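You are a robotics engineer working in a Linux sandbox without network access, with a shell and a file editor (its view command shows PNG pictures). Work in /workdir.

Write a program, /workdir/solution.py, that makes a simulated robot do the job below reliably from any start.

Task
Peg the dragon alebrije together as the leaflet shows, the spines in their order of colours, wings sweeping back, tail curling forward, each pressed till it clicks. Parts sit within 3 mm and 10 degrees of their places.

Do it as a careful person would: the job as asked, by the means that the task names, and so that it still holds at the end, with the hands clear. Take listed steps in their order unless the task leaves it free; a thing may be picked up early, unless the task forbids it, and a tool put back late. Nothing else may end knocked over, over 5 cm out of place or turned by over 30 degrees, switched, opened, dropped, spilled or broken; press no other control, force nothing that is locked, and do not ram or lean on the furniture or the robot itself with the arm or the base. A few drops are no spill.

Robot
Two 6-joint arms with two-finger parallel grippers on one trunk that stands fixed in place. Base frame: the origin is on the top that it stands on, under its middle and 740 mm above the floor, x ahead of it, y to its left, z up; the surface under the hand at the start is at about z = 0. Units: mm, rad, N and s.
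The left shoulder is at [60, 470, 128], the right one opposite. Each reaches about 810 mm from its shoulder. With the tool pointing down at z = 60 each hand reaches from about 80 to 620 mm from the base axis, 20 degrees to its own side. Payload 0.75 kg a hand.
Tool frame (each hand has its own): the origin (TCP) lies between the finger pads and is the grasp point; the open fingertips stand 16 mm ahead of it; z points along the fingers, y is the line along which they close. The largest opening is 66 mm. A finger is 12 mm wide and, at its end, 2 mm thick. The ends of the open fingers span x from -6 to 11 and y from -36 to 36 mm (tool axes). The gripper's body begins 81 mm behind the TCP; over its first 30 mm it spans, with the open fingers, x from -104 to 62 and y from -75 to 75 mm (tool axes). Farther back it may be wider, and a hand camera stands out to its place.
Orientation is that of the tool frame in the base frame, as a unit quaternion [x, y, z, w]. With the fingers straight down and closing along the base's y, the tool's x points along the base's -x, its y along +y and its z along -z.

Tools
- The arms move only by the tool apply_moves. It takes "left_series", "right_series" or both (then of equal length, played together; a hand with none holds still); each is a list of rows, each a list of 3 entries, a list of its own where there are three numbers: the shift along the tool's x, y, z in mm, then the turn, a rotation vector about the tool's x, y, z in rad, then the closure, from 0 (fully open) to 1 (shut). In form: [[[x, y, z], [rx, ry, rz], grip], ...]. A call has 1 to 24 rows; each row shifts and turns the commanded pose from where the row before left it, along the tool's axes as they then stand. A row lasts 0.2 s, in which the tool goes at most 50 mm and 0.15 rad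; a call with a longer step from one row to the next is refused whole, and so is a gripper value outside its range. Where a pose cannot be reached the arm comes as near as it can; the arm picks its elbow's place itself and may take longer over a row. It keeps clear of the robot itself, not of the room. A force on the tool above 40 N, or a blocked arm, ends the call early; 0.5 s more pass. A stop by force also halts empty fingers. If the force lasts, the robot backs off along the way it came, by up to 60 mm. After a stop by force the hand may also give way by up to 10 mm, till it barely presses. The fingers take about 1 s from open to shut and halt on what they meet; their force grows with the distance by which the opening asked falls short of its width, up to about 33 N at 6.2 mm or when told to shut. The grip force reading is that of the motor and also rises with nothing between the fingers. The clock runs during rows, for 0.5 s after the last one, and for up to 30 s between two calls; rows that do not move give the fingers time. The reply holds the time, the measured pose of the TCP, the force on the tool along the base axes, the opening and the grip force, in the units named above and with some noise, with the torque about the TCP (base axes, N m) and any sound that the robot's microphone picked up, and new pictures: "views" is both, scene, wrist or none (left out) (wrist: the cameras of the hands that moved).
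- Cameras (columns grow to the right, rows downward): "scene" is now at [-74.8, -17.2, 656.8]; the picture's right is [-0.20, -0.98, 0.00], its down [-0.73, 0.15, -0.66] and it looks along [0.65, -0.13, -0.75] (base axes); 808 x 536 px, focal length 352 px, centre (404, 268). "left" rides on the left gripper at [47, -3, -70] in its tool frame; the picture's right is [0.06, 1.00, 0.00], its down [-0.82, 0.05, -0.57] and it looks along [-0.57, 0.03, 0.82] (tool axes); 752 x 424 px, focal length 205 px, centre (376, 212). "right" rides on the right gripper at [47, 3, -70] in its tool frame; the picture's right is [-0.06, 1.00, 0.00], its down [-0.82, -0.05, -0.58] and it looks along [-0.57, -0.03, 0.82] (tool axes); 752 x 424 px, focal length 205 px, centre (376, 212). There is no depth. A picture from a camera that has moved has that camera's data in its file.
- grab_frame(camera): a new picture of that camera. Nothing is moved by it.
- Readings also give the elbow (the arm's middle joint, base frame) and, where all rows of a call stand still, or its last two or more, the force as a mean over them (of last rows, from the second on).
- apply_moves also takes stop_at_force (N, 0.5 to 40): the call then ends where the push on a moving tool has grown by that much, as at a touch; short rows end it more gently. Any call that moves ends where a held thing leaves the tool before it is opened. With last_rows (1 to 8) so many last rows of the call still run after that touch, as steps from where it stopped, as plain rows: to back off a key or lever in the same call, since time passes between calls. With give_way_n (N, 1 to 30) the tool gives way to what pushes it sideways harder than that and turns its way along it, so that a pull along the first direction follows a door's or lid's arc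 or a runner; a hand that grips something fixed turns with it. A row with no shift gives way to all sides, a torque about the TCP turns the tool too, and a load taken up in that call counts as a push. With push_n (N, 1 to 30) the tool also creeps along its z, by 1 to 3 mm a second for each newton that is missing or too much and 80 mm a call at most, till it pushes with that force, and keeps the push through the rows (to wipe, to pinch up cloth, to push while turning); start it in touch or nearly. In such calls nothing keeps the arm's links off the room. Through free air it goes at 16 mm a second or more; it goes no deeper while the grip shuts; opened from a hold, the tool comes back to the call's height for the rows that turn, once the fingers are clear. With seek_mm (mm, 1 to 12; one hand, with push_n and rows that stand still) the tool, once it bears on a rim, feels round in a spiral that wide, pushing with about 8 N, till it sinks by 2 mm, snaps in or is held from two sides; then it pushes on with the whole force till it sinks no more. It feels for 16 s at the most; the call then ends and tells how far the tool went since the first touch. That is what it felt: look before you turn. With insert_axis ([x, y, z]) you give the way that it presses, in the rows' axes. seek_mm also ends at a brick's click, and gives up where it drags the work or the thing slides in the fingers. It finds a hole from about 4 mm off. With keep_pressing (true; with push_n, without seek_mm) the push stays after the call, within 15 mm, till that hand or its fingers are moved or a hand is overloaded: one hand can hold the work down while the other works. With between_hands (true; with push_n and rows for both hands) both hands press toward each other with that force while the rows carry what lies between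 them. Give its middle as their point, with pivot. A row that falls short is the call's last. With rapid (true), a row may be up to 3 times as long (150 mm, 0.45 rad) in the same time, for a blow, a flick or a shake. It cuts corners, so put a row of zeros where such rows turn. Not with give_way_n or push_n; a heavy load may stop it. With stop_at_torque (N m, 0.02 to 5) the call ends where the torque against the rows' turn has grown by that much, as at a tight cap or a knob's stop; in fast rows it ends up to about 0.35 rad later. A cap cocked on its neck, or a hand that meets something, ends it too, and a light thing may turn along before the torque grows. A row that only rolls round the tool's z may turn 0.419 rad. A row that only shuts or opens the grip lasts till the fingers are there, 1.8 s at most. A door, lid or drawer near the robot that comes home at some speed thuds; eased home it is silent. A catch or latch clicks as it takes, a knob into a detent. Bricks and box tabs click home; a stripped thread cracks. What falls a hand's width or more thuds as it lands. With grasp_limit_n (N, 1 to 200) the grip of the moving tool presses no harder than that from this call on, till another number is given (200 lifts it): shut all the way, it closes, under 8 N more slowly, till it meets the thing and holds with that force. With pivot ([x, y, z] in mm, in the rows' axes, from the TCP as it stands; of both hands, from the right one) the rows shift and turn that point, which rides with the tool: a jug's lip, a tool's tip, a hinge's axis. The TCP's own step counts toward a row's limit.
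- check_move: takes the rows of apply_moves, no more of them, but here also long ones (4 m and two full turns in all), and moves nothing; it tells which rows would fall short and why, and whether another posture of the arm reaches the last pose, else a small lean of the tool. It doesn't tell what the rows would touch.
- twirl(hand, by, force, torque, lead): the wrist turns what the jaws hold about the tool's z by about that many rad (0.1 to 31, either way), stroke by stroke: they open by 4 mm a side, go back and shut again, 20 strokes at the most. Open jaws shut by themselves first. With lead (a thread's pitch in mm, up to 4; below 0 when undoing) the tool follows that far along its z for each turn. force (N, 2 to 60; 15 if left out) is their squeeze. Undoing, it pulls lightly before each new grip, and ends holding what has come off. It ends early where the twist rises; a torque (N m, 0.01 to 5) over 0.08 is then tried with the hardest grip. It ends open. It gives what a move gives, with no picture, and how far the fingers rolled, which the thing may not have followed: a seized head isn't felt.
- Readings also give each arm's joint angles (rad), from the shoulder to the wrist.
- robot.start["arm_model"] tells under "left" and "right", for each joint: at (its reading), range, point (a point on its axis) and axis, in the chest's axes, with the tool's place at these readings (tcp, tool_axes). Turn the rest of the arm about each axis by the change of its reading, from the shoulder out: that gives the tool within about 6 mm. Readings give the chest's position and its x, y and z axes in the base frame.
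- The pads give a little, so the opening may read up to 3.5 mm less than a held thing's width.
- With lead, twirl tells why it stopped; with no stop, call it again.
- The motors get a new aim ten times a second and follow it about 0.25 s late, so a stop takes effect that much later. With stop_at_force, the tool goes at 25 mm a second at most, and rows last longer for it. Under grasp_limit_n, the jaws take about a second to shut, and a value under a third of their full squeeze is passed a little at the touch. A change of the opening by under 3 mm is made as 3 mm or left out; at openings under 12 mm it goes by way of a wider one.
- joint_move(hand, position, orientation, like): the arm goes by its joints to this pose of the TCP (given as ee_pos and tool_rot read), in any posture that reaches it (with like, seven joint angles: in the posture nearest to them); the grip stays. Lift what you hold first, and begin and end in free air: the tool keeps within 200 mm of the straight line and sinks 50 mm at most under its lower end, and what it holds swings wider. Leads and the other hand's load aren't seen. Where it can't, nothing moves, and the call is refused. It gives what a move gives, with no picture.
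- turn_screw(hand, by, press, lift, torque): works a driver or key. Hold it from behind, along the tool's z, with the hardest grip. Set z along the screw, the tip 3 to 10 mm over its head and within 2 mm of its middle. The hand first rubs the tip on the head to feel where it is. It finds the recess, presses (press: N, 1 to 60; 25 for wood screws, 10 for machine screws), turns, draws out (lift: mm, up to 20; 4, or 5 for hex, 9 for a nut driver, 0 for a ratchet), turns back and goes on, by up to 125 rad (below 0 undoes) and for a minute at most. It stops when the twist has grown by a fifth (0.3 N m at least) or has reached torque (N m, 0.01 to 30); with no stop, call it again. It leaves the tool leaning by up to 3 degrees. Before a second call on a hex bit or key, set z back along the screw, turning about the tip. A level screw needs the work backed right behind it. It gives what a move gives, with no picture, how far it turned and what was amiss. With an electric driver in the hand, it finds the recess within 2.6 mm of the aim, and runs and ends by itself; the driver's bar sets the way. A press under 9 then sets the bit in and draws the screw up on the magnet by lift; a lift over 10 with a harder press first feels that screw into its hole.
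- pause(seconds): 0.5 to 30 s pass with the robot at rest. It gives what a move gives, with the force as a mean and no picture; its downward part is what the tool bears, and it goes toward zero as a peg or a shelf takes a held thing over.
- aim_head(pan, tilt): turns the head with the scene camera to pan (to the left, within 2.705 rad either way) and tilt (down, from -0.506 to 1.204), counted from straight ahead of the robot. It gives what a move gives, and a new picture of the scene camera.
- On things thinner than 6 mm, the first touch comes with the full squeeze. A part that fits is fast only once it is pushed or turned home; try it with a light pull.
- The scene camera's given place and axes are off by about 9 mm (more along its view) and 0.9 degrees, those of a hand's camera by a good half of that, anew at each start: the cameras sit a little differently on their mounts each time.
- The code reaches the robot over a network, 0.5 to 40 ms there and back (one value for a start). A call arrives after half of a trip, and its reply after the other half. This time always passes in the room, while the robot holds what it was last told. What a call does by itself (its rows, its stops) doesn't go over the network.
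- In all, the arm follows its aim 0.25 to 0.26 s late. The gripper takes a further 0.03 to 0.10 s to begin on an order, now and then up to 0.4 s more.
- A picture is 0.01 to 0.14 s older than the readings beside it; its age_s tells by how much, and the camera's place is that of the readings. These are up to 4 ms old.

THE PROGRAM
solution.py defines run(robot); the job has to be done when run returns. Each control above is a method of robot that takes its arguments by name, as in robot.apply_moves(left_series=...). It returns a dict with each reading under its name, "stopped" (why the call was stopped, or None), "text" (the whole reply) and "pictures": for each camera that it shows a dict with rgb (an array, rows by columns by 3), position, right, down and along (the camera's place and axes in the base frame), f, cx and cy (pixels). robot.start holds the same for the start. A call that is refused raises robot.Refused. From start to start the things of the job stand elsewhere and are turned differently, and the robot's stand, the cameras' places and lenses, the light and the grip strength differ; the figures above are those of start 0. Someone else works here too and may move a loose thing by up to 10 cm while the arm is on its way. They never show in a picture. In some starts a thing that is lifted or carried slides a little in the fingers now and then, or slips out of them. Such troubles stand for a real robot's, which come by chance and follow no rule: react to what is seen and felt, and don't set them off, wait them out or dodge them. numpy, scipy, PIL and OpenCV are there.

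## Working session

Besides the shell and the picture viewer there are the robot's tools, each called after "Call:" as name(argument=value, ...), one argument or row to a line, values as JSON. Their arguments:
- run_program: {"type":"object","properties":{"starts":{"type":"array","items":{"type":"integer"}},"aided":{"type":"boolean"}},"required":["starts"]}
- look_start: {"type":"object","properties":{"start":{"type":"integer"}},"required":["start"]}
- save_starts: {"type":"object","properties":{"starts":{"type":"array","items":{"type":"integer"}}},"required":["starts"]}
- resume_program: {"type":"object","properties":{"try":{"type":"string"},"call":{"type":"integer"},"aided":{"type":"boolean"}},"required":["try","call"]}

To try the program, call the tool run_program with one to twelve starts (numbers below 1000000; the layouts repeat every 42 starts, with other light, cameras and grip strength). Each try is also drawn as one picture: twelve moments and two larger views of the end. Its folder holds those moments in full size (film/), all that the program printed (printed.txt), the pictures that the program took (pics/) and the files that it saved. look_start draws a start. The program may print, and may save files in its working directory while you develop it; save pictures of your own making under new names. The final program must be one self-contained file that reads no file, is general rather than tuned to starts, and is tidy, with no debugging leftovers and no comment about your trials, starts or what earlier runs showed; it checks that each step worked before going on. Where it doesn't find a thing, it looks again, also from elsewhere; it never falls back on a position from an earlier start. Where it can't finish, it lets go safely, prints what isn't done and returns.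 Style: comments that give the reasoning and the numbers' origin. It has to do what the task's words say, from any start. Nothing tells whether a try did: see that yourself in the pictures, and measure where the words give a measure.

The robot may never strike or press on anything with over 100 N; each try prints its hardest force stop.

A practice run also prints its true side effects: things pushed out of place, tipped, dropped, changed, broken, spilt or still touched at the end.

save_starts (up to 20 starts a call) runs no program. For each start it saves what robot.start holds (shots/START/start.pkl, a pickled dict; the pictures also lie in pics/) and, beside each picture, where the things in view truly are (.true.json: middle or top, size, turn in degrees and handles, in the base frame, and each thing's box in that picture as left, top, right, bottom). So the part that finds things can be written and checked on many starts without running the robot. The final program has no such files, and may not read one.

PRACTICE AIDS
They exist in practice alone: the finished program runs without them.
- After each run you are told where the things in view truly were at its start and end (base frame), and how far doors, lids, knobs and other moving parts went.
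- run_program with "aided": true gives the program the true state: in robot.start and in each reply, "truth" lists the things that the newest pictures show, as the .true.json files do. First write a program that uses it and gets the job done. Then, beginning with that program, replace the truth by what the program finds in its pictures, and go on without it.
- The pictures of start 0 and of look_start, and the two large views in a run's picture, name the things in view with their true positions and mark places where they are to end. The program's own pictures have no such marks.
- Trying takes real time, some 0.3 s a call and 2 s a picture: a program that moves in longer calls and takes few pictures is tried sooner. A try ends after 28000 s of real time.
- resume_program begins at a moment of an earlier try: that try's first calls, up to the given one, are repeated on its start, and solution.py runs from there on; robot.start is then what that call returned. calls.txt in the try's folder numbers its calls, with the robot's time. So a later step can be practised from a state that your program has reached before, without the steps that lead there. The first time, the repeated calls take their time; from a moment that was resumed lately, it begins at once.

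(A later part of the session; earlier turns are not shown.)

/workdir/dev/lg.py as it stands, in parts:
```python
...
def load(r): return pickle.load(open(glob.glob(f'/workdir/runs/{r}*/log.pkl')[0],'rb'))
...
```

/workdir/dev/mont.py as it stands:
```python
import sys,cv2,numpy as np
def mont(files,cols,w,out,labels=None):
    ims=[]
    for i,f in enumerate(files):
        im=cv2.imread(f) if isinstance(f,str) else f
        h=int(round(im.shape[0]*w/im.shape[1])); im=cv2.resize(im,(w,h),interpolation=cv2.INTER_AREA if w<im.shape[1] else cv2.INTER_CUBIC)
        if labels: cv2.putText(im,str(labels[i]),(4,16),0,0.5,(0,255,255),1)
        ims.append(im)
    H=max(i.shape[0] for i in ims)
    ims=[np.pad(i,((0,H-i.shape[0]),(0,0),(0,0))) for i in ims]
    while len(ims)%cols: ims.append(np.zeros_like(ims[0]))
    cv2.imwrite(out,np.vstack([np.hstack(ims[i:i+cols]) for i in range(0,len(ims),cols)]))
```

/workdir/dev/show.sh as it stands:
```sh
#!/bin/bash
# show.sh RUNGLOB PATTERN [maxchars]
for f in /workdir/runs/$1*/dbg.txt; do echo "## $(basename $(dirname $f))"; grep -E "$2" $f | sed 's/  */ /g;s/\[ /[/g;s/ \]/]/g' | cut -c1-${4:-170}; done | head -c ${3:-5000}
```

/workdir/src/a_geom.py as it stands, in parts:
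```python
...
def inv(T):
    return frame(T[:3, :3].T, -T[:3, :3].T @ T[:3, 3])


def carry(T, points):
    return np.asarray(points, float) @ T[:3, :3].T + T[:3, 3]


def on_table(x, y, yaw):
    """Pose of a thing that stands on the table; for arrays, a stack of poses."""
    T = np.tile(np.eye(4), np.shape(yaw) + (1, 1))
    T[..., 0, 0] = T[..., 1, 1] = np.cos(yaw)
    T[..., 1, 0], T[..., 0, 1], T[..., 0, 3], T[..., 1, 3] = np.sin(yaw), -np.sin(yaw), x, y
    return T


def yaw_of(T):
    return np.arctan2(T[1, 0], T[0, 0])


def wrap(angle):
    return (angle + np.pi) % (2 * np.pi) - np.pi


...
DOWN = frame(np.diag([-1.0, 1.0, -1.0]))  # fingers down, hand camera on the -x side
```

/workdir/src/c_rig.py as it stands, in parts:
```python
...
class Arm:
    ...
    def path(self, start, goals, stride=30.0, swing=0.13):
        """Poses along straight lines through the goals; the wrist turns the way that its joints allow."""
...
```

Call:
run_program(
  starts=[0,1,2,6],
  aided=true,
)

```text
start 0: the program ran to its end; ended at 776 s after 512 calls; force stops 0; side effects: none; picture: runs/035_start0/film.png
truly, at the start (base frame, mm): dragon body middle [364.0, -81.0, 62.0], turned 84.0 degrees; red spine middle [256.0, 303.0, 28.0], turned -65.0 degrees; orange spine middle [212.0, 256.0, 31.0], turned -65.0 degrees; yellow spine middle [298.0, 213.0, 34.0], turned -65.0 degrees; green spine middle [254.0, 165.0, 35.0], turned -65.0 degrees; blue spine middle [191.0, 301.0, 34.0], turned -65.0 degrees; purple spine middle [277.0, 258.0, 31.0], turned -65.0 degrees; pink spine middle [233.0, 210.0, 28.0], turned -65.0 degrees; white horn middle [274.0, -416.0, 34.0], turned -75.0 degrees; yellow ear middle [247.0, -319.0, 39.0], turned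 -75.0 degrees; orange wing middle [295.0, -340.0, 56.0], turned -75.0 degrees; white horn middle [287.0, -464.0, 34.0], turned -75.0 degrees; yellow ear middle [261.0, -367.0, 39.0], turned -75.0 degrees; orange wing middle [333.0, -329.0, 56.0], turned -75.0 degrees; green tail middle [348.0, -439.0, 63.0], turned -75.0 degrees; wing drying board middle [301.0, -382.0, 9.0], turned -75.0 degrees
truly, at the end (base frame, mm): dragon body middle [311.0, 8.0, 62.0], turned 43.0 degrees; red spine middle [283.0, -18.0, 96.0], turned 43.0 degrees; orange spine middle [301.0, -1.0, 101.0], turned 43.0 degrees; yellow spine middle [319.0, 16.0, 104.0], turned 43.0 degrees; green spine middle [337.0, 32.0, 105.0], turned 43.0 degrees; blue spine middle [355.0, 49.0, 103.0], turned 43.0 degrees; purple spine middle [373.0, 66.0, 99.0], turned 43.0 degrees; pink spine middle [391.0, 82.0, 94.0], turned 43.0 degrees; white horn middle [212.0, -65.0, 137.0], turned 38.0 degrees; yellow ear middle [234.0, -35.0, 145.0], turned 43.0 degrees; orange wing middle [295.0, -339.0, 56.0], turned -74.0 degrees; white horn middle [231.0, -85.0, 137.0], turned 39.0 degrees; yellow ear middle [261.0, -65.0, 145.0], turned 43.0 degrees; orange wing middle [334.0, -328.0, 56.0], turned -74.0 degrees; green tail middle [350.0, -438.0, 63.0], turned -74.0 degrees; wing drying board middle [302.0, -381.0, 9.0], turned -74.0 degrees
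red spine: the right arm was stopped (stopped in row 9 (right hand): the held thing left the tool; the commanded pose is now the measured one)
red spine: the right arm was stopped (stopped in row 24 (right hand): the held thing left the tool; the commanded pose is now the measured one)
horn: the right arm was stopped (stopped (left hand): the held thing left the tool; the commanded pose is now the measured one)
ear: the right arm was stopped (stopped (left hand): the held thing left the tool; the commanded pose is now the measured one)
bot)
         ~~~~^^^^^^^
  File "solution.py", line 1650, in run
    Job(robot).work()
    ~~~~~~~~~~~~~~~^^
  File "solution.py", line 1635, in work
    self.mount(part)
    ~~~~~~~~~~^^^^^^
  File "solution.py", line 1695, in _m
    snapshot(self,_ST['n']);return _mount(self,part)
                                   ~~~~~~^^^^^^^^^^^
  File "solution.py", line 1596, in mount
    self.make_room(part)
    ~~~~~~~~~~~~~~^^^^^^
  File "solution.py", line 1424, in make_room
    room = min(self.best_grasp(p, self.rig.place("dragon"))[0] for p in stage)
ValueError: min() iterable argument is empty

start 1: the program ran to its end; ended at 822 s after 557 calls; force stops 0; side effects: none; picture: runs/035_start1/film.png
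truly, at the start (base frame, mm): dragon body middle [179.0, 27.0, 62.0], turned -81.0 degrees; red spine middle [268.0, 387.0, 28.0], turned -92.0 degrees; orange spine middle [207.0, 364.0, 31.0], turned -92.0 degrees; yellow spine middle [265.0, 287.0, 34.0], turned -92.0 degrees; green spine middle [204.0, 264.0, 35.0], turned -92.0 degrees; blue spine middle [209.0, 414.0, 34.0], turned -92.0 degrees; purple spine middle [266.0, 337.0, 31.0], turned -92.0 degrees; pink spine middle [205.0, 314.0, 28.0], turned -92.0 degrees; white horn middle [434.0, -317.0, 34.0], turned -68.0 degrees; yellow ear middle [396.0, -225.0, 39.0], turned -68.0 degrees; orange wing middle [445.0, -240.0, 56.0], turned -68.0 degrees; white horn middle [453.0, -364.0, 34.0], turned -68.0 degrees; yellow ear middle [415.0, -271.0, 39.0], turned -68.0 degrees; orange wing middle [482.0, -224.0, 56.0], turned -68.0 degrees; green tail middle [510.0, -332.0, 63.0], turned -68.0 degrees; spine drying board middle [236.0, 338.0, 9.0], turned -92.0 degrees
truly, at the end (base frame, mm): dragon body middle [135.0, -89.0, 62.0], turned 56.0 degrees; red spine middle [114.0, -121.0, 96.0], turned 56.0 degrees; orange spine middle [128.0, -100.0, 101.0], turned 56.0 degrees; yellow spine middle [141.0, -80.0, 104.0], turned 56.0 degrees; green spine middle [155.0, -59.0, 105.0], turned 56.0 degrees; blue spine middle [168.0, -39.0, 103.0], turned 57.0 degrees; purple spine middle [182.0, -19.0, 99.0], turned 57.0 degrees; pink spine middle [196.0, 2.0, 94.0], turned 57.0 degrees; white horn middle [56.0, -183.0, 137.0], turned 55.0 degrees; yellow ear middle [71.0, -149.0, 145.0], turned 56.0 degrees; orange wing middle [168.0, -92.0, 125.0], turned 56.0 degrees; white horn middle [79.0, -198.0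, 137.0], turned 52.0 degrees; yellow ear middle [104.0, -172.0, 145.0], turned 56.0 degrees; orange wing middle [120.0, -60.0, 125.0], turned 56.0 degrees; green tail middle [221.0, 39.0, 124.0], turned 56.0 degrees; spine drying board middle [238.0, 336.0, 9.0], turned -91.0 degrees
red spine: the left arm was stopped (stopped in row 24 (left hand): the held thing left the tool; the commanded pose is now the measured one)
not done: []

start 2: the program ran to its end; ended at 895 s after 601 calls; force stops 0; side effects: none; picture: runs/035_start2/film.png
truly, at the start (base frame, mm): dragon body middle [203.0, -167.0, 62.0], turned 176.0 degrees; red spine middle [314.0, 269.0, 28.0], turned -76.0 degrees; orange spine middle [262.0, 231.0, 31.0], turned -76.0 degrees; yellow spine middle [338.0, 172.0, 34.0], turned -76.0 degrees; green spine middle [286.0, 133.0, 35.0], turned -76.0 degrees; blue spine middle [250.0, 279.0, 34.0], turned -76.0 degrees; purple spine middle [326.0, 221.0, 31.0], turned -76.0 degrees; pink spine middle [274.0, 182.0, 28.0], turned -76.0 degrees; white horn middle [279.0, -418.0, 34.0], turned -74.0 degrees; yellow ear middle [251.0, -322.0, 39.0], turned -74.0 degrees; orange wing middle [299.0, -342.0, 56.0], turned -74.0 degrees; white horn middle [292.0, -466.0, 34.0], turned -74.0 degrees; yellow ear middle [265.0, -370.0, 39.0], turned -74.0 degrees; orange wing middle [337.0, -331.0, 56.0], turned -74.0 degrees; green tail middle [353.0, -441.0, 63.0], turned -74.0 degrees; wing drying board middle [305.0, -384.0, 9.0], turned -74.0 degrees
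truly, at the end (base frame, mm): dragon body middle [228.0, -77.0, 62.0], turned 136.0 degrees; red spine middle [255.0, -104.0, 96.0], turned 136.0 degrees; orange spine middle [237.0, -87.0, 101.0], turned 135.0 degrees; yellow spine middle [220.0, -69.0, 104.0], turned 136.0 degrees; green spine middle [202.0, -52.0, 105.0], turned 136.0 degrees; blue spine middle [185.0, -35.0, 103.0], turned 136.0 degrees; purple spine middle [167.0, -18.0, 99.0], turned 136.0 degrees; pink spine middle [150.0, -1.0, 94.0], turned 136.0 degrees; white horn middle [306.0, -172.0, 137.0], turned 140.0 degrees; yellow ear middle [275.0, -151.0, 145.0], turned 136.0 degrees; orange wing middle [236.0, -45.0, 125.0], turned 136.0 degrees; white horn middle [324.0, -153.0, 137.0], turned 140.0 degrees; yellow ear middle [303.0, -123.0, 145.0], turned 136.0 degrees; orange wing middle [196.0, -87.0, 125.0], turned 136.0 degrees; green tail middle [117.0, 31.0, 124.0], turned 136.0 degrees; wing drying board middle [307.0, -382.0, 9.0], turned -74.0 degrees
red spine: the right arm was stopped (stopped in row 1 (right hand): the held thing left the tool; the commanded pose is now the measured one)
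not done: []

start 6: the program ran to its end; ended at 846 s after 590 calls; force stops 0; side effects: none; picture: runs/035_start6/film.png
truly, at the start (base frame, mm): dragon body middle [296.0, 48.0, 62.0], turned 103.0 degrees; red spine middle [341.0, 402.0, 28.0], turned -87.0 degrees; orange spine middle [283.0, 374.0, 31.0], turned -87.0 degrees; yellow spine middle [347.0, 302.0, 34.0], turned -87.0 degrees; green spine middle [288.0, 274.0, 35.0], turned -87.0 degrees; blue spine middle [280.0, 424.0, 34.0], turned -87.0 degrees; purple spine middle [344.0, 352.0, 31.0], turned -87.0 degrees; pink spine middle [285.0, 324.0, 28.0], turned -87.0 degrees; white horn middle [147.0, -324.0, 34.0], turned -55.0 degrees; yellow ear middle [91.0, -242.0, 39.0], turned -55.0 degrees; orange wing middle [142.0, -246.0, 56.0], turned -55.0 degrees; white horn middle [176.0, -365.0, 34.0], turned -55.0 degrees; yellow ear middle [119.0, -283.0, 39.0], turned -55.0 degrees; orange wing middle [175.0, -223.0, 56.0], turned -55.0 degrees; green tail middle [225.0, -322.0, 63.0], turned -55.0 degrees; spine drying board middle [314.0, 351.0, 9.0], turned -87.0 degrees
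truly, at the end (base frame, mm): dragon body middle [323.0, -115.0, 62.0], turned 125.0 degrees; red spine middle [344.0, -145.0, 96.0], turned 125.0 degrees; orange spine middle [330.0, -125.0, 101.0], turned 125.0 degrees; yellow spine middle [316.0, -105.0, 104.0], turned 125.0 degrees; green spine middle [302.0, -85.0, 105.0], turned 125.0 degrees; blue spine middle [288.0, -65.0, 103.0], turned 125.0 degrees; purple spine middle [275.0, -45.0, 99.0], turned 125.0 degrees; pink spine middle [261.0, -24.0, 94.0], turned 125.0 degrees; white horn middle [381.0, -222.0, 137.0], turned 151.0 degrees; yellow ear middle [355.0, -196.0, 145.0], turned 125.0 degrees; orange wing middle [337.0, -84.0, 125.0], turned 125.0 degrees; white horn middle [403.0, -207.0, 137.0], turned 150.0 degrees; yellow ear middle [388.0, -173.0, 145.0], turned 125.0 degrees; orange wing middle [290.0, -117.0, 125.0], turned 125.0 degrees; green tail middle [235.0, 13.0, 124.0], turned 124.0 degrees; spine drying board middle [320.0, 350.0, 9.0], turned -88.0 degrees
not done: []
```

```bash
cd /workdir; dev/show.sh 035 'SLIDE|slid|TROUBLE|dragon grip|hold |room [a-z]' 9000
```

```text
## 035_start0
[24 78] room red spine -31
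[24 78] SLIDE right -146.0 [9] [345.72 37.57] 38.23692570638708
[32 93] dragon grip 42.5 [2.92 1.12 7.38]
[37 101] TROUBLE the right arm was stopped (stopped in row 9 (right hand): the held thing left the tool; the commanded pose is now the measured one)
[41 115] room red spine -31
[41 115] SLIDE right -146.0 [7] [318.65 25.2] 36.03883812459173
[47 126] dragon grip 42.2 [2.1 1.07 5.16]
[52 137] TROUBLE the right arm was stopped (stopped in row 24 (right hand): the held thing left the tool; the commanded pose is now the measured one)
[56 152] room red spine 37
[94 198] room orange spine 37
[123 238] room yellow spine 31
[156 282] room green spine 27
[186 325] room blue spine 48
[215 366] room purple spine 53
[279 435] room pink spine 55
[309 474] room horn 34
[322 502] dragon grip 44.4 [2.73 -1.98 4.35]
[323 504] hold [2.19 -0.92 11.39] [3.05 0.07 2.8 -0.62 0.13 0.15]
[347 535] TROUBLE the right arm was stopped (stopped (left hand): the held thing left the tool; the commanded pose is now the measured one)
[357 562] room horn 34
[364 574] dragon grip 46.2 [-1.78 1.26 3.28]
[365 576] hold [-0.27 0.76 10.21] [3.2 0.07 3.6 -0.35 -0.06 -0.03]
[394 612] room horn 34
[446 673] room ear 34
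[478 716] room ear 34
[502 749] TROUBLE the right arm was stopped (stopped (left hand): the held thing left the tool; the commanded pose is now the measured one)
## 035_start1
[24 79] room red spine -31
[24 79] SLIDE right 138.0 [8, 6] [190.65 84.61] -20.51539311176023
[32 94] dragon grip 47.6 [1.01 1.77 5.95]
[35 102] slid [-0.43 3.17] [1.65 1.56 8.17 -0.84 -0.24 1.06] [-8.3 -18.9 -0.6] 39.4
[40 107] slid off by [-12.91 3.64 0. 0. 0. -2.34]
[40 107] room red spine 32
[40 107] SLIDE left -146.0 [6] [274.43 33.31] 14.642881151493361
[50 129] dragon grip 42.5 [-0.38 -1.54 4.78]
[55 140] TROUBLE the left arm was stopped (stopped in row 24 (left hand): the held thing left the tool; the commanded pose is now the measured one)
[59 155] room red spine 29
[92 198] room orange spine 29
[116 231] room yellow spine 28
[152 275] room green spine 28
[184 318] room blue spine 28
[225 368] room purple spine 28
[260 411] room pink spine 44
[291 456] room horn -31
[291 456] SLIDE left 138.0 [12] [140.67 -87.09] 57.205968012953555
[301 470] dragon grip 47.6 [3.2 -3.61 5.7]
[304 481] slid [-2.46 -8.44] [0.71 0.95 3.85 0.59 0.98 0.14] [-2.9 12.1 -0.5] 41.7
[309 486] slid off by [-7.12 2.21 0. 0. 0. -0.02]
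[309 486] room horn 34
[317 496] dragon grip 46.8 [-0.03 -0.84 5.31]
[318 497] hold [-0.26 -0.41 12.61] [0.71 1.67 1.39 -0.22 -0.15 -0.04]
[357 545] room horn 34
[394 597] room ear 34
[421 639] room ear 34
[451 681] room tail 38
[490 734] room wing 43
[526 777] room wing 99
## 035_start2
[25 77] room red spine -31
[25 77] SLIDE right 138.0 [13, 9] [281.39 -138.03] 169.46893683637444
[33 92] dragon grip 46.2 [0.73 2.85 6.62]
[36 101] slid [2.4 4.9] [1.37 -0.3 4.55 0.52 0.1 0.55] [-2.1 -9.6 -0.5] 43.1
[41 106] slid off by [-3.98 -0.59 0. 0. 0. 0.29]
[41 106] room red spine -31
[41 106] SLIDE right 138.0 [5, 8] [297.54 -116.28] 132.25783910135792
[47 116] dragon grip 45.4 [0.39 1.68 4.06]
[49 120] slid [0.79 3.48] [-0.77 0.44 6.2 0.62 -0.79 1.08] [-3.8 -12.5 0.] 42.6
[54 126] slid off by [-5.37 -3.68 0. 0. 0. 1.89]
[54 126] room red spine -31
[54 126] SLIDE right -146.0 [9] [185.21 16.68] 119.14523926126323
[61 142] dragon grip 41.2 [1.86 0.61 5.01]
[67 153] TROUBLE the right arm was stopped (stopped in row 1 (right hand): the held thing left the tool; the commanded pose is now the measured one)
[73 176] room red spine 26
[108 221] room orange spine 28
[140 265] room yellow spine 30
[167 305] room green spine 32
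[203 349] room blue spine 35
[240 398] room purple spine 37
[266 435] room pink spine 40
[293 473] room horn 34
[300 487] dragon grip 47.0 [-0.28 -1.89 6.72]
[301 489] hold [-0.7 -0.47 13.11] [0.22 -0.13 0.09 0.03 0.06 -0.28]
[347 545] room horn 34
[397 610] room ear 34
[428 659] room ear 34
[462 707] room tail -31
[467 712] SLIDE left 138.0 [4] [227.54 -73.37] 135.76062615187112
[474 725] dragon grip 46.5 [-0.15 -1.85 5.25]
[476 730] slid [0.68 -4.75] [-0.61 -0.58 6.43 -0.36 0.65 -0.35] [-1.8 12. -0.4] 44.8
[481 736] slid off by [-4.29 0.88 0. 0. 0. -0.01]
[481 736] room tail 36
[518 786] room wing 36
[572 848] room wing 55
## 035_start6
[24 78] room red spine 23
[62 129] room orange spine 23
[98 178] room yellow spine 20
[130 224] room green spine 20
[159 263] room blue spine 35
[186 301] room purple spine 38
[211 341] room pink spine 42
[252 396] room horn 29
[259 411] dragon grip 46.8 [1.63 -2.12 6.37]
[260 413] hold [0.55 -0.18 12.77] [0.88 0.1 0.85 0.18 -0.24 0.05]
[314 477] room horn 26
[361 540] room ear 30
[412 605] room ear 34
[467 669] room tail -31
[472 675] SLIDE left 138.0 [8] [318.79 -113.21] 123.47879655277056
[479 687] dragon grip 47.2 [0.77 -1.58 5.98]
[482 695] slid [0.21 -5.75] [0.12 0.97 6.78 -0.55 0.83 -0.71] [-5.5 14. 0.2] 44.8
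[487 701] slid off by [-2.78 -2.29 0. 0. 0. 0.37]
[487 701] room tail 51
[521 748] room wing 52
[557 798] room wing 54
```

```bash
cd /workdir; awk -F'[][ ]' '$2>=316 && $2<=366' runs/035_start0/dbg.txt | sed 's/  */ /g;s/\[ /[/g;s/ \]/]/g' | cut -c1-220 | head -c 6000; echo; awk -F'[][ ]' '$2>=490' runs/035_start0/dbg.txt | sed 's/  */ /g;s/\[ /[/g;s/ \]/]/g' | cut -c1-220 | head -c 2500
```

```text
[321 501] hover [[-0.1, 1.4, -8.5], [-0.2, 0.3, -3.2], [-0.3, -0.3, -0.1]] [0.19 0.35 -0.13]
[322 502] dragon grip 44.4 [2.73 -1.98 4.35]
[323 504] hold [2.19 -0.92 11.39] [3.05 0.07 2.8 -0.62 0.13 0.15]
[324 505] travel right [277.2 -409.4 165.51] room 122 0
[325 507] PIC 70 right
[325 507] right right board innov [0.17 -0.36 0.15 0.06 0.05 -0.05] True -> [304.91 -383.29 -74.86]
[327 510] PIC 71 right
[327 510] right right board innov [-0.15 0.69 -0.51 0.12 0.01 -0.02] True -> [304.65 -383.17 -74.86]
[331 513] hover [[-0.2, 0.6, -3.9], [-0.1, -0.2, 0.0]] [0.18 -0.26 0.02]
[332 514] PIC 72 right
[332 514] closed 10.7 [3.65 0.03 4.92] [0.2 0.71 0.91 0.09 0.29 0.12]
[335 517] PIC 73 right
[335 517] held 0.99 [-0.06 0. 0.28] [-0.01 -0. 0.01] 10.7
[335 517] board 40 4
[335 517] right right board innov [-0.11 1.17 -0.16 0.04 -0.07 0.29] True -> [305.61 -382.68 -74.58]
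[335 517] travel right [247.82 -24.56 219.49] room 109 0
[337 524] PIC 74 right
[337 524] held 0.93 [-0.73 1.42 -0.97] [-0. 0.14 -0.01] 10.7
[337 524] right dragon innov [-3.65 1.35 0.36 0.21 -0.13 0.04] True -> [345.26 47.03 44.19]
[339 526] PIC 75 right
[339 526] held 0.88 [-0.97 2.07 -1.75] [0. 0.38 -0.04] 10.7
[339 526] right dragon innov [-0.09 0.77 0.64 0.24 -0.11 0.05] True -> [345.07 46.84 44.21]
[345 532] hover [[0.4, 1.1, 10.4], [-1.6, 0.2, 1.6], [-0.3, -0.0, -0.3]] [-0.2 -0.18 -0.03]
[347 535] REPLY stopped (left hand): the held thing left the tool; the commanded pose is now the measured one ['stopped (left hand): the held thing left the tool; the commanded pose is now the measured one']
[347 535] TROUBLE the right arm was stopped (stopped (left hand): the held thing left the tool; the commanded pose is now the measured one)
[347 535] ===== horn hand
[352 541] PIC 76 left
[352 541] travel left [285.25 469.11 298.22] room 111 0
[353 546] travel right [288.77 -463.09 298.33] room 118 0
[355 552] PIC 77 scene
[355 552] rough dragon 0.57 [317.07 26.84] 51.0785404083932
[355 552] rough left board 0.89 [265.22 244.4] -66.36903950853012
[355 552] rough right board 0.85 [297.29 -386.91] -74.5535033330231
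[355 552] survey dragon [-34.02 5.18 0. 0. 0. 6.88]
[355 552] travel left [303.25 45.51 241.14] room 101 0
[356 557] PIC 78 left
[356 557] left dragon innov [15.67 -11.65 0.61 0.03 0.11 -9.17] True -> [336.14 31.95 41.94]
[356 557] travel left [285.23 469.12 298.18] room 117 0
[357 562] survey left board [1.54 3.66 0. 0. 0. 0.]
[357 562] survey right board [1.7 -8.76 0. 0. 0. -0.01]
[357 562] room horn 34
[358 563] travel left [435.35 128.39 148.71] room 73 0
[360 569] PIC 79 left
[360 569] left dragon innov [-1.78 0.13 -0.39 0.13 0.43 -0.09] True -> [336.11 31.65 41.9]
[363 572] hover [[-0.2, -0.2, 0.0]] [-0.05 -0.18 0.2]
[364 574] dragon grip 46.2 [-1.78 1.26 3.28]
[365 576] hold [-0.27 0.76 10.21] [3.2 0.07 3.6 -0.35 -0.06 -0.03]
[365 576] travel right [231.97 -38.17 219.19] room 109 0
[366 581] PIC 80 right
[366 581] held 0.93 [-0.56 4.42 2.57] [-1.79 2.26 2.07] 11.1
[366 581] right dragon innov [-3.43 1.07 0.4 0.16 -0.04 -0.1] True -> [333.29 29.7 41.81]

[491 738] PIC 101 right
[491 738] held 0.93 [0.46 -0.17 -0.95] [0.66 0. -0.52] 5.9
[491 738] right dragon innov [-0.35 0.3 0.09 0.05 0.04 0.08] True -> [330.96 26.69 41.9]
[495 742] hover [[-0.2, 0.5, 0.9], [0.2, -0.5, -1.0]] [0.22 0.09 -0.04]
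[497 743] PECK ear (0, 0) 5 [0.21 0.55 5.05] [0.06 0.69 -4.53] 3.7 [0.12 0.6 -6.86] 3.2
[498 745] press 8 4.8 [6.83 13.02 7.34] 5.9
[499 747] REPLY None ['heard: snap']
[499 747] press 13 5.8 [4.26 6.53 14.36] 5.9
[502 749] REPLY stopped (left hand): the held thing left the tool; the commanded pose is now the measured one ['stopped (left hand): the held thing left the tool; the commanded pose is now the measured one']
[502 749] TROUBLE the right arm was stopped (stopped (left hand): the held thing left the tool; the commanded pose is now the measured one)
[502 749] ===== ear home
[507 756] PIC 102 left
[507 756] travel left [285.19 469.13 298.17] room 56 0
[508 761] travel right [288.58 -462.82 298.32] room 62 0
[510 767] PIC 103 scene
[510 767] rough dragon 0.53 [302.96 14.69] 48.77124275561356
[510 767] rough left board 0.9 [265.33 244.28] -66.3334064580366
[510 767] rough right board 0.92 [305.44 -386.19] -77.33490526966068
[510 767] survey dragon [-28.86 9.77 0. 0. 0. 6.88]
[510 767] travel left [289.92 33.98 241.17] room 76 0
[511 772] PIC 104 left
[511 772] left dragon innov [2.53 -12.67 0.57 -0.04 0.09 -6.21] True -> [314.18 8.52 42.58]
[511 772] travel left [285.19 469.14 298.14] room 97 0
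[512 776] survey left board [1.58 3.66 0. 0. 0. 0.]
[512 776] survey right board [3.84 -1.11 0. 0. 0. -3.44]
[512 776] Traceback (most recent call last):
ValueError: min() iterable argument is empty
```

```bash
cd /workdir/dev; cat core.py td.py lg.py | head -60; python3 - <<'E'
from core import *
L=load('035_start0')
for d in L:
    if 318<=d['n']<=352 or 440<=d['n']<=504 and d['n']%4==0: print(d['n'],d['call'],d.get('left_grip_width'),d.get('left_finger_force'),np.round(d.get('left_ee_pos'),1),np.round(d.get('left_force'),0), [ (np.round(t['middle'],0).tolist()) for t in d.get('truth',[]) if t.get('name')=='dragon body'])
E
```

```text
import glob
for _f in sorted(glob.glob('/workdir/src/[a-z]*_*.py'),key=lambda f:f.replace('_','0')): exec(compile(open(_f).read(),_f,'exec'))
import pickle,time
from mont import mont
from lg import load,pics,bgr
def readpose(d,h): return frame(Rotation.from_quat(d[h+'_tool_rot']).as_matrix(),d[h+'_ee_pos'])
def d6(T): v=to6(T); v[3:]=np.degrees(v[3:]); return v
def vw(e):
    d,c,p=e; return View(p,d['cam'][c],d['zoom'][c]) if c!='scene' else View(p,camera_pose(p))
class Canvas:
    def __init__(s,v,k=2): s.k=k;s.v=v;s.im=cv2.resize(np.ascontiguousarray(v.rgb[...,::-1]).astype(np.uint8),None,fx=k,fy=k,interpolation=cv2.INTER_CUBIC)
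    def px(s,uv): return np.rint(((np.array(uv)+.5)*s.k-.5)*16).astype(np.int32)
    def poly(s,X,T=np.eye(4),col=(0,0,255),closed=True): cv2.polylines(s.im,[s.px(s.v.project(np.array(X,float),T))],closed,col,1,cv2.LINE_AA,4);return s
    def dots(s,uv,col=(0,255,0),r=1):
        for p in s.px(uv): cv2.circle(s.im,(int(p[0]),int(p[1])),r*16,col,-1,cv2.LINE_AA,4)
        return s
    def crop(s,x0,y0,x1,y1): return s.im[y0*s.k:y1*s.k,x0*s.k:x1*s.k]
from core import *
import sys
# td.py RUN name thing n0 n1 : truth vs filter
L=load(sys.argv[1]);name,thing=sys.argv[2:4];n0,n1=map(int,sys.argv[4:6]);k=-1
for d in L:
    k+=len(d['pictures'])
    if d['pictures'] and n0<=d['n']<=n1:
        c=[t for t in d['truth'] if name in t['name']]
        if c: t=c[0];print(d['n'],'pic',k,*d['pictures'],t['centre'],t['yaw'],t['tilt'],'est',(d['state'][Rig.THINGS[thing]]*[1,1,57.3]).round(1),*[ (d['tool'][a][:3,3].round(),round(np.degrees(yaw_of(d['tool'][a]@DOWN)))) for a in d['pictures'] if a!='scene'])
import pickle,numpy as np,cv2,glob
from mont import mont
np.set_printoptions(precision=2,suppress=True,linewidth=200)
def load(r): return pickle.load(open(glob.glob(f'/workdir/runs/{r}*/log.pkl')[0],'rb'))
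class Pic(dict):
    def __getitem__(s,k):
        v=dict.__getitem__(s,k)
        return cv2.imdecode(v,1) if k=='rgb' and v.ndim<3 else v
def pics(L): return [(d,c,Pic(p)) for d in L for c,p in d['pictures'].items()]
def bgr(p): return np.ascontiguousarray(p['rgb'][:,:,::-1])Traceback (most recent call last):
  File "<stdin>", line 4, in <module>
KeyError: 'middle'
```

```bash
cd /workdir/dev; python3 - <<'E' | head -c 9000
from core import *
L=load('035_start0')
for d in L:
    if 320<=d['n']<=352 or 363<=d['n']<=504 and d['n']%8==0 or 497<=d['n']<=508: print(d['n'],d['call'][:5],d.get('left_grip_width'),d.get('left_finger_force'),*np.round(d.get('left_ee_pos'),1),'F',*np.round(d.get('left_force'),0), *[ (*t['centre'],t['yaw'],t['tilt']) for t in d.get('truth',[]) if t.get('name')=='dragon body' and d['pictures']])
E
```

```text
320 joint 65.5 0.0 441.5 151.3 69.4 F -5.0 4.0 -3.0
321 joint 65.5 0.0 444.1 149.6 63.8 F 1.0 -1.0 4.0
322 apply 44.4 32.8 445.1 151.3 62.2 F 3.0 -2.0 5.0
323 apply 44.0 31.3 446.0 151.4 60.9 F 2.0 -0.0 13.0
324 apply 44.0 31.8 446.0 151.4 60.8 F 2.0 -0.0 13.0
325 apply 44.0 30.9 446.0 151.4 60.8 F 1.0 -0.0 13.0 (344.0, 48.0, 62.0, 44.0, 0)
326 apply 44.0 31.5 446.0 151.4 60.8 F 1.0 -0.0 12.0
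327 apply 44.0 31.3 446.0 151.4 60.8 F 2.0 0.0 13.0 (344.0, 48.0, 62.0, 44.0, 0)
328 joint 44.0 31.4 446.0 151.4 60.7 F 1.0 0.0 12.0
329 joint 44.0 31.7 446.0 151.4 60.7 F -0.0 -0.0 12.0
330 joint 44.0 31.4 446.0 151.4 60.7 F 1.0 1.0 12.0
331 joint 44.0 31.3 446.0 151.4 60.7 F 2.0 0.0 12.0
332 apply 44.0 31.5 446.0 151.4 60.7 F -1.0 1.0 12.0 (344.0, 48.0, 62.0, 44.0, 0)
333 joint 44.0 31.4 446.0 151.4 60.7 F -1.0 0.0 14.0
334 joint 44.0 31.6 446.0 151.4 60.7 F -1.0 1.0 12.0
335 apply 44.0 31.5 446.0 151.4 60.7 F -1.0 1.0 13.0 (344.0, 48.0, 62.0, 44.0, 0)
336 apply 44.0 31.4 446.1 151.4 60.6 F -1.0 3.0 12.0
337 apply 44.0 31.0 446.1 151.4 60.6 F -2.0 3.0 12.0 (344.0, 48.0, 62.0, 44.0, 0)
338 apply 44.0 30.6 446.1 151.4 60.6 F -2.0 1.0 13.0
339 apply 44.0 31.5 446.1 151.4 60.6 F -1.0 2.0 13.0 (344.0, 48.0, 62.0, 44.0, 0)
340 joint 44.0 31.2 446.1 151.3 60.6 F -1.0 2.0 14.0
341 joint 44.0 31.3 446.1 151.3 60.5 F -2.0 1.0 13.0
342 joint 42.9 27.7 447.3 151.7 59.4 F 1.0 -1.0 10.0
343 joint 42.9 27.3 447.4 151.8 59.3 F 2.0 -0.0 13.0
344 joint 42.9 27.6 447.4 151.8 59.3 F 1.0 1.0 13.0
345 joint 36.3 30.6 453.0 157.8 56.6 F 4.0 2.0 13.0
346 joint 33.7 29.4 455.1 160.0 55.6 F 1.0 5.0 11.0
347 joint 0.0 23.9 461.5 169.4 48.1 F 1.0 7.0 7.0
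348 joint 0.0 24.0 454.0 167.5 52.5 F -1.0 7.0 -3.0
349 apply 65.5 0.1 442.8 152.7 53.8 F -4.0 3.0 -2.0
350 joint 65.5 0.1 445.4 150.7 61.8 F 2.0 -1.0 -7.0
351 joint 65.5 0.1 445.6 150.7 76.1 F 1.0 -2.0 -6.0
352 apply 65.5 0.0 448.3 149.1 157.9 F 1.0 -1.0 -6.0 (332.0, 31.0, 62.0, 42.0, 0)
368 apply 44.0 32.5 437.9 130.0 60.1 F -2.0 2.0 14.0 (332.0, 31.0, 62.0, 42.0, 0)
376 joint 44.0 32.7 437.9 129.8 59.9 F -2.0 3.0 13.0
384 joint 43.3 30.3 438.9 130.3 58.9 F -0.0 3.0 12.0
392 joint 43.3 29.9 439.0 130.3 58.8 F -1.0 3.0 12.0
400 joint 43.3 29.8 439.0 130.3 58.7 F -2.0 2.0 13.0
408 apply 43.3 29.4 439.1 130.2 58.6 F -2.0 4.0 13.0 (332.0, 30.0, 62.0, 42.0, 0)
416 joint 43.3 29.5 439.1 130.2 58.6 F -1.0 4.0 12.0
424 apply 43.3 29.3 439.2 130.2 58.5 F -3.0 2.0 12.0
432 apply 43.3 29.5 439.2 130.1 58.5 F -2.0 4.0 13.0 (331.0, 30.0, 62.0, 42.0, 0)
440 apply 42.9 29.9 439.3 130.1 58.5 F -2.0 3.0 12.0
448 apply 42.9 29.7 439.3 130.1 58.5 F -2.0 2.0 12.0
456 joint 42.9 29.0 439.3 130.1 58.5 F -2.0 3.0 12.0
464 apply 42.9 29.0 439.4 130.1 58.4 F -3.0 2.0 12.0 (331.0, 30.0, 62.0, 42.0, 0)
472 apply 42.9 29.0 439.2 130.2 58.5 F 4.0 -2.0 14.0
480 apply 42.9 28.8 436.8 127.1 57.5 F 0.0 -0.0 12.0 (329.0, 27.0, 62.0, 42.0, 0)
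488 apply 42.9 29.3 436.8 127.1 57.4 F -0.0 0.0 12.0 (329.0, 27.0, 62.0, 42.0, 0)
496 joint 42.9 28.4 436.9 127.1 57.3 F -0.0 0.0 11.0
497 joint 42.9 29.0 436.9 127.1 57.3 F -1.0 1.0 14.0
498 apply 42.9 28.6 436.9 127.1 57.2 F -1.0 1.0 12.0
499 apply 42.9 28.7 436.9 127.1 57.2 F -2.0 1.0 14.0
500 joint 42.9 28.9 435.7 126.1 56.3 F -2.0 -1.0 10.0
501 apply 29.6 30.7 445.4 135.9 51.6 F 7.0 -0.0 7.0
502 joint 0.0 23.5 443.4 136.5 45.3 F 3.0 2.0 7.0
503 joint 0.0 23.1 437.5 135.7 50.9 F -1.0 4.0 -4.0
504 apply 65.5 0.1 437.5 135.6 50.9 F 1.0 -1.0 1.0
505 joint 65.5 0.0 437.0 130.1 61.3 F 2.0 -1.0 -6.0
506 joint 65.5 0.0 437.7 129.5 75.8 F 1.0 -2.0 -5.0
507 apply 65.5 0.1 440.3 126.8 157.5 F 1.0 -1.0 -5.0 (311.0, 8.0, 62.0, 43.0, 0)
508 apply 65.5 0.0 287.8 469.7 293.9 F 7.0 0.0 4.0
```

```bash
cd /workdir/dev; python3 sh.py 035_start0 3 600 - 69 74 76 78 79 102; cat sh.py
```

```text
# sh.py run cols width crop(x0,y0,x1,y1|-) ids...
from lg import *
import sys
P=pics(load(sys.argv[1]));ids=[int(a) for a in sys.argv[5:]]
c=None if sys.argv[4]=='-' else [int(a) for a in sys.argv[4].split(',')]
mont([bgr(P[i][2])[c[1]:c[3],c[0]:c[2]] if c else bgr(P[i][2]) for i in ids],int(sys.argv[2]),int(sys.argv[3]),'/workdir/tmp/m.png',ids)
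```

```bash
cd /workdir/dev; python3 - <<'E' | head -c 9000
from core import *
for run,a,n0,n1 in (('035_start0','right',30,53),('035_start1','left',48,57),('035_start2','right',59,69)):
  L=load(run);print(run);D=None
  for d in L:
    c=[t for t in d.get('truth',[]) if t.get('name')=='dragon body' and d['pictures']]
    if c: D=on_table(*c[0]['centre'][:2],np.radians(c[0]['yaw']))
    if n0<=d['n']<=n1: 
        T=d['tool'][a];r=d['rows'].get(a+'_series',[])
        print(d['n'],d['call'][:5],len(r),d.get(a+'_grip_width'),d.get(a+'_finger_force'),*T[:3,3].round(),round(np.degrees(yaw_of(T@DOWN))),'F',*np.round(d.get(a+'_force'),0), *[ (*t['centre'],t['yaw'],t['tilt'], carry(inv(D),T[:3,3]).round().tolist()) for t in c], np.sum([x[0] for x in r],0).round() if r else '', (d['stopped'] or '')[:18])
E
```

```text
035_start0
30 joint 0 65.9 0.0 349.0 -231.0 103.0 83 F -3.0 -2.0 -4.0  
31 joint 0 65.9 0.1 350.0 -227.0 97.0 83 F 2.0 1.0 5.0  
32 apply 2 42.5 32.8 349.0 -227.0 96.0 83 F 1.0 -0.0 8.0 [0 0 0] 
33 apply 24 0.0 23.7 358.0 -177.0 93.0 83 F 3.0 4.0 3.0 [-83.  91.  11.] stopped in row 9 (
34 apply 2 65.9 0.0 358.0 -177.0 92.0 83 F 2.0 2.0 0.0 [0 0 0] 
35 joint 0 65.9 0.0 357.0 -177.0 95.0 83 F -3.0 -3.0 -4.0  
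36 joint 0 65.9 0.0 357.0 -177.0 105.0 83 F 1.0 1.0 -7.0  
37 apply 6 65.9 0.1 360.0 -175.0 187.0 82 F 1.0 0.0 -7.0 (368.0, -2.0, 62.0, 89.0, 0, [-174.0, 5.0, 187.0]) [ -4.   5. -82.] 
38 apply 14 65.9 0.2 294.0 -468.0 295.0 0 F 6.0 -0.0 3.0 [ 238. -124. -112.] 
39 aim_h 0 65.9 0.1 294.0 -468.0 295.0 0 F 5.0 0.0 2.0 (368.0, -2.0, 62.0, 89.0, 0, [-467.0, 66.0, 295.0])  
40 apply 17 65.9 0.0 328.0 -19.0 224.0 15 F 7.0 11.0 7.0 (368.0, -2.0, 62.0, 89.0, 0, [-17.0, 40.0, 224.0]) [-119.  419.   92.] 
41 apply 17 65.9 0.0 293.0 -471.0 298.0 0 F 5.0 0.0 3.0 [ 126. -417.  -92.] 
42 apply 2 65.9 0.0 292.0 -471.0 298.0 0 F 6.0 1.0 2.0 [0 0 0] 
43 apply 16 65.9 0.2 367.0 -148.0 175.0 88 F 5.0 5.0 4.0 (368.0, -2.0, 62.0, 89.0, 0, [-146.0, -2.0, 175.0]) [-245.  146.  137.] 
44 apply 5 65.9 0.0 367.0 -149.0 114.0 89 F 2.0 2.0 5.0 [ 4. -5. 65.] 
45 joint 0 65.9 0.1 368.0 -148.0 111.0 89 F 2.0 2.0 4.0  
46 joint 0 65.9 0.1 368.0 -148.0 96.0 89 F 3.0 1.0 4.0  
47 apply 2 42.2 32.6 367.0 -148.0 93.0 88 F 2.0 1.0 6.0 [0 0 0] 
48 apply 24 0.0 25.3 219.0 -85.0 91.0 43 F 1.0 2.0 0.0 [ -7. 163.  12.] stopped in row 24 
49 apply 2 65.9 0.1 219.0 -85.0 90.0 43 F 1.0 2.0 0.0 [0 0 0] 
50 joint 0 65.9 0.0 219.0 -85.0 95.0 43 F -2.0 -5.0 -4.0  
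51 joint 0 65.9 0.1 219.0 -84.0 104.0 43 F -1.0 -1.0 -6.0  
52 apply 6 65.9 0.0 221.0 -81.0 184.0 42 F 0.0 0.0 -5.0 (351.0, 29.0, 62.0, 43.0, 0, [-170.0, 8.0, 184.0]) [  2.   6. -82.] 
53 apply 16 65.9 0.1 289.0 -471.0 293.0 0 F -3.0 1.0 -6.0 [ 106. -356. -124.] 
035_start1
48 joint 0 65.9 0.1 44.0 152.0 103.0 -23 F 0.0 3.0 -4.0  
49 joint 0 65.9 0.2 45.0 149.0 96.0 -23 F 1.0 -2.0 4.0  
50 apply 2 42.5 32.2 46.0 149.0 95.0 -23 F -0.0 -3.0 4.0 [0 0 0] 
51 apply 24 0.0 22.7 122.0 19.0 90.0 8 F -0.0 5.0 -1.0 [-110. -106.    6.] stopped in row 24 
52 apply 2 65.9 0.1 122.0 19.0 91.0 8 F -1.0 4.0 -1.0 [0 0 0] 
53 joint 0 65.9 0.2 122.0 19.0 93.0 8 F -1.0 6.0 -4.0  
54 joint 0 65.9 0.2 122.0 19.0 101.0 8 F -0.0 -1.0 -6.0  
55 apply 6 65.9 0.2 122.0 15.0 184.0 7 F -1.0 0.0 -6.0 (292.0, 62.0, 62.0, 18.0, 0, [-176.0, 8.0, 184.0]) [ -4.  -2. -82.] 
56 apply 20 65.9 0.1 289.0 470.0 296.0 0 F -6.0 -0.0 -7.0 [-178.  463.  -79.] 
57 aim_h 0 65.9 0.0 289.0 470.0 296.0 0 F -5.0 -0.0 -6.0 (292.0, 62.0, 62.0, 18.0, 0, [123.0, 389.0, 296.0])  
035_start2
59 joint 0 66.1 0.0 406.0 -225.0 113.0 134 F 2.0 2.0 3.0  
60 joint 0 66.1 0.1 405.0 -225.0 98.0 134 F 2.0 1.0 3.0  
61 apply 2 41.2 27.1 404.0 -224.0 97.0 134 F 3.0 1.0 6.0 [0 0 0] 
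62 apply 24 7.0 0.0 281.0 -161.0 94.0 118 F -3.0 -10.0 -0.0 [-133.   54.    4.] 
63 apply 8 0.0 20.8 279.0 -159.0 94.0 119 F 0.0 1.0 1.0 [-46.  -0.   0.] stopped in row 1 (
64 apply 2 65.5 0.1 279.0 -159.0 94.0 119 F 0.0 2.0 0.0 [0 0 0] 
65 joint 0 65.5 0.0 279.0 -159.0 97.0 119 F -2.0 -2.0 -5.0  
66 joint 0 65.5 0.1 279.0 -159.0 108.0 119 F 1.0 1.0 -6.0  
67 apply 6 65.5 0.0 281.0 -157.0 192.0 119 F 0.0 1.0 -6.0 (193.0, -9.0, 62.0, 121.0, 0, [-172.0, 1.0, 192.0]) [ -0.   2. -82.] 
68 apply 19 65.5 0.1 291.0 -471.0 294.0 0 F 0.0 0.0 -5.0 [ 229. -120.  -96.] 
69 aim_h 0 65.5 0.0 291.0 -471.0 294.0 0 F 0.0 0.0 -5.0 (193.0, -9.0, 62.0, 121.0, 0, [-446.0, 154.0, 294.0])  
```

```bash
cd /workdir/dev; cat tr.py; python3 - <<'E' | head -c 6000
from core import *
L=load('035_start6');k=-1
for d in L:
    k+=len(d['pictures'])
    if 262<=d['n']<=362 and d['pictures']:
        T=d['tool']['right']
        c=[t for t in d['truth'] if 'horn' in t['name']];D=[t for t in d['truth'] if 'dragon body' in t['name']]
        print(d['n'],k,T[:3,3].round(),round(np.degrees(yaw_of(T@DOWN)))-90,d['right_grip_width'],[(t['centre'],t['yaw'],t['tilt']) for t in c],[t['yaw'] for t in D])
E
awk -F'[][ ]' '$2>=270 && $2<=362' ../runs/035_start6/dbg.txt | grep -E 'PECK|press|held|snap|closed' | sed 's/  */ /g;s/\[ /[/g;s/ \]/]/g' | cut -c1-170 | head -c 5000
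```

```text
from core import *
import sys
# tr.py RUN name arm n0 n1 : truth of the part nearest to the tool, in the tool frame
L=load(sys.argv[1]);name,arm=sys.argv[2:4];n0,n1=map(int,sys.argv[4:6]);k=-1
for d in L:
    k+=len(d['pictures'])
    if d['pictures'] and n0<=d['n']<=n1:
        T=d['tool'][arm];c=[t for t in d['truth'] if name in t['name']]
        if not c: continue
        t=min(c,key=lambda t:np.linalg.norm(t['centre']-T[:3,3]))
        print(d['n'],'pic',k,carry(inv(T),t['centre']).round(1),'yaw',t['yaw'],'rel',round(np.degrees(wrap(np.radians(t['yaw'])-yaw_of(T@DOWN)))),'tilt',t['tilt'],'z',t['centre'][2],'op',d[arm+'_grip_width'])
262 58 [ 146. -322.  169.] -56 26.0 [([147.0, -324.0, 34.0], -55.0, 0), ([176.0, -365.0, 34.0], -55.0, 0)] [103.0]
264 59 [ 147. -320.   85.] -56 26.0 [([147.0, -324.0, 34.0], -55.0, 0), ([176.0, -365.0, 34.0], -55.0, 0)] [103.0]
269 60 [ 147. -322.   41.] -55 10.8 [([148.0, -325.0, 34.0], -55.0, 0), ([177.0, -366.0, 34.0], -55.0, 0)] [103.0]
272 61 [ 147. -318.  123.] -56 10.8 [([148.0, -320.0, 115.0], -55.0, 1), ([177.0, -365.0, 34.0], -55.0, 0)] [103.0]
274 62 [305. -69. 209.] -257 11.2 [([309.0, -67.0, 202.0], 128.0, 2), ([177.0, -365.0, 34.0], -55.0, 0)] [103.0]
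276 63 [303. -71. 164.] -257 11.2 [([307.0, -70.0, 157.0], 128.0, 2), ([177.0, -365.0, 34.0], -55.0, 0)] [103.0]
294 64 [304. -71. 210.] -258 30.0 [([307.0, -71.0, 138.0], 129.0, 0), ([177.0, -365.0, 34.0], -55.0, 0)] [102.0]
317 65 [ 175. -364.  166.] -55 26.0 [([307.0, -71.0, 137.0], 128.0, 0), ([177.0, -365.0, 34.0], -55.0, 0)] [102.0]
319 66 [ 175. -364.   82.] -55 26.0 [([307.0, -71.0, 137.0], 128.0, 0), ([177.0, -365.0, 34.0], -55.0, 0)] [102.0]
326 67 [ 175. -364.   41.] -55 10.8 [([307.0, -71.0, 137.0], 128.0, 0), ([177.0, -366.0, 34.0], -55.0, 1)] [102.0]
329 68 [ 177. -362.  123.] -55 10.8 [([307.0, -71.0, 137.0], 128.0, 0), ([179.0, -364.0, 116.0], -55.0, 1)] [102.0]
331 69 [333. -65. 203.] -258 11.2 [([307.0, -71.0, 137.0], 128.0, 0), ([336.0, -63.0, 196.0], 124.0, 3)] [102.0]
333 70 [328. -66. 164.] -258 11.2 [([307.0, -71.0, 137.0], 128.0, 0), ([331.0, -65.0, 157.0], 124.0, 4)] [102.0]
349 71 [330. -66. 210.] -258 30.0 [([306.0, -72.0, 137.0], 128.0, 0), ([332.0, -66.0, 138.0], 127.0, 0)] [102.0]
[272 428] held 0.97 [-0.26 0.4 -0.24] [-0. 0. -0.] 10.8
[274 435] held 0.78 [-1.86 2.74 -0.62] [-0.93 0.76 -0.4] 11.2
[276 438] held 0.71 [-2.89 4.37 -3.77] [-0.05 2.2 -0.49] 11.2
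[285 446] PECK horn (0, 0) 3 [0.17 -0.43 4.34] [0.35 -0.34 -4.46] 3.0 [0.04 -0.48 -4.96] 3.5 [0.2 -0.28 -6.96] 3.6
[286 448] press 8 2.3 [4.12 6.8 9.] 11.2
[287 449] press 12 2.6 [2.05 3.36 14.15] 11.2
[308 470] press 8 6.6 [6.45 10.67 7.58] 0.0
[309 472] press 14 6.7 [5.05 8.44 14.94] 0.0
[310 474] REPLY None ['heard: snap']
[310 474] press 20 7.8 [2.98 4.31 22.16] 0.0
[326 494] closed 10.8 [0.13 -0.76 3.85] [0.93 0.19 0.75 0.14 -0.01 0.08]
[329 498] held 0.96 [-0.15 0.26 0.25] [-0.02 0. 0.02] 10.8
[331 505] held 0.81 [-1.94 1.33 2.7] [-3.4 0.11 2.48] 11.2
[333 508] held 0.7 [-1.73 3.17 -3.19] [0.03 1.14 -0.29] 11.2
[340 514] PECK horn (0, 0) 3 [-0.3 0.36 3.74] [-0.3 0.09 -3.26] 1.9 [0.15 -0.21 -5.86] 2.6 [0.41 0.05 -7.26] 2.1
[341 516] press 8 2.9 [6.03 8.92 7.3] 11.2
[342 517] press 12 3.1 [2.64 3.51 14.13] 11.2
[355 533] press 8 8.6 [7.95 12.03 7.07] 0.0
[356 535] press 14 8.6 [5.67 9.01 14.66] 0.0
[357 537] REPLY None ['heard: snap']
[357 537] press 20 9.8 [2.97 4.68 21.93] 0.0
```

```bash
cd /workdir/dev; python3 - <<'E' | head -c 7000
from core import *
import glob,os
for f in sorted(glob.glob('/workdir/runs/03[2-5]*')):
    run=os.path.basename(f)
    try: L=load(run)
    except: continue
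    o=[]
    for d in L:
        if d['pictures'] and 'truth' in d and 9.5<d['right_grip_width']<12.5:
            T=d['tool']['right']
            c=[t for t in d['truth'] if 'horn' in t['name'] and np.linalg.norm(t['centre']-T[:3,3])<20]
            if c: o.append(f"{d['n']}:q{np.degrees(d['right_joint angles'][-1]):.0f} r{np.degrees(wrap(np.radians(c[0]['yaw'])-yaw_of(T@DOWN)+np.pi/2)):.0f} z{carry(inv(T),c[0]['centre'])[2]:.0f} w{d['right_grip_width']}")
    print(run,' | '.join(o))
E
python3 sh.py 035_start6 4 450 276,130,476,330 60 61 62 63
```

```text
032_start4 268:q49 r0 z6 w11.0 | 269:q152 r-0 z6 w11.0 | 271:q152 r0 z6 w11.0 | 284:q152 r-0 z6 w11.0 | 306:q40 r-0 z7 w11.0 | 307:q154 r-1 z7 w11.0 | 309:q154 r-1 z7 w11.0
033_start9 
034_start0 
034_start1 279:q2 r-0 z7 w10.9 | 280:q-37 r0 z7 w10.9 | 282:q-37 r-0 z8 w10.9 | 340:q-5 r-1 z6 w10.9 | 341:q-43 r-1 z6 w10.9 | 343:q-42 r-1 z6 w10.9
034_start2 
034_start3 283:q-1 r0 z7 w10.9 | 285:q149 r-0 z6 w10.9 | 287:q149 r-0 z6 w10.9 | 305:q150 r0 z6 w10.9 | 330:q-17 r-0 z8 w10.9 | 332:q151 r0 z7 w10.9 | 334:q151 r-1 z7 w10.9
034_start5 356:q3 r0 z8 w11.0 | 358:q-112 r1 z8 w11.0 | 360:q-112 r0 z8 w11.0 | 386:q-13 r-0 z7 w11.0 | 388:q-115 r1 z8 w11.0 | 390:q-115 r0 z7 w11.0
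034_start6 264:q25 r0 z8 w10.8 | 266:q-134 r-0 z7 w10.8 | 268:q-134 r1 z6 w10.8 | 297:q8 r1 z7 w10.8 | 299:q-137 r1 z6 w10.8 | 301:q-136 r0 z7 w10.8
035_start0 332:q-7 r-0 z7 w10.7 | 335:q-6 r-0 z7 w10.7 | 337:q-72 r0 z7 w10.7 | 339:q-72 r-0 z8 w10.7 | 352:q-72 r-5 z6 w11.1 | 355:q-7 r-5 z5 w11.1 | 356:q-7 r-5 z5 w11.1 | 360:q-7 r-5 z5 w11.1 | 366:q-69 r-5 z6 w11.1 | 368:q-69 r-6 z6 w11.1 | 403:q-21 r0 z7 w10.7 | 406:q-19 r0 z6 w10.7 | 408:q-72 r1 z8 w10.7 | 410:q-72 r0 z8 w10.7
035_start1 327:q2 r-0 z7 w10.9 | 330:q2 r0 z6 w10.9 | 332:q-53 r0 z6 w10.9 | 334:q-53 r0 z7 w10.9 | 364:q-5 r-0 z7 w10.9 | 367:q-5 r-0 z8 w10.9 | 369:q-58 r0 z7 w10.9 | 371:q-58 r0 z7 w10.9
035_start2 312:q-4 r-0 z7 w10.9 | 315:q-4 r-0 z7 w10.9 | 317:q-149 r-0 z7 w10.9 | 319:q-149 r-0 z7 w10.9 | 355:q-17 r-1 z7 w10.9 | 358:q-16 r-1 z7 w10.9 | 360:q-151 r-0 z6 w10.9 | 362:q-151 r-0 z6 w10.9
035_start6 269:q24 r0 z7 w10.8 | 272:q25 r1 z8 w10.8 | 274:q-133 r25 z7 w11.2 | 276:q-133 r25 z7 w11.2 | 326:q8 r0 z7 w10.8 | 329:q8 r0 z7 w10.8 | 331:q-135 r22 z7 w11.2 | 333:q-135 r22 z7 w11.2
```

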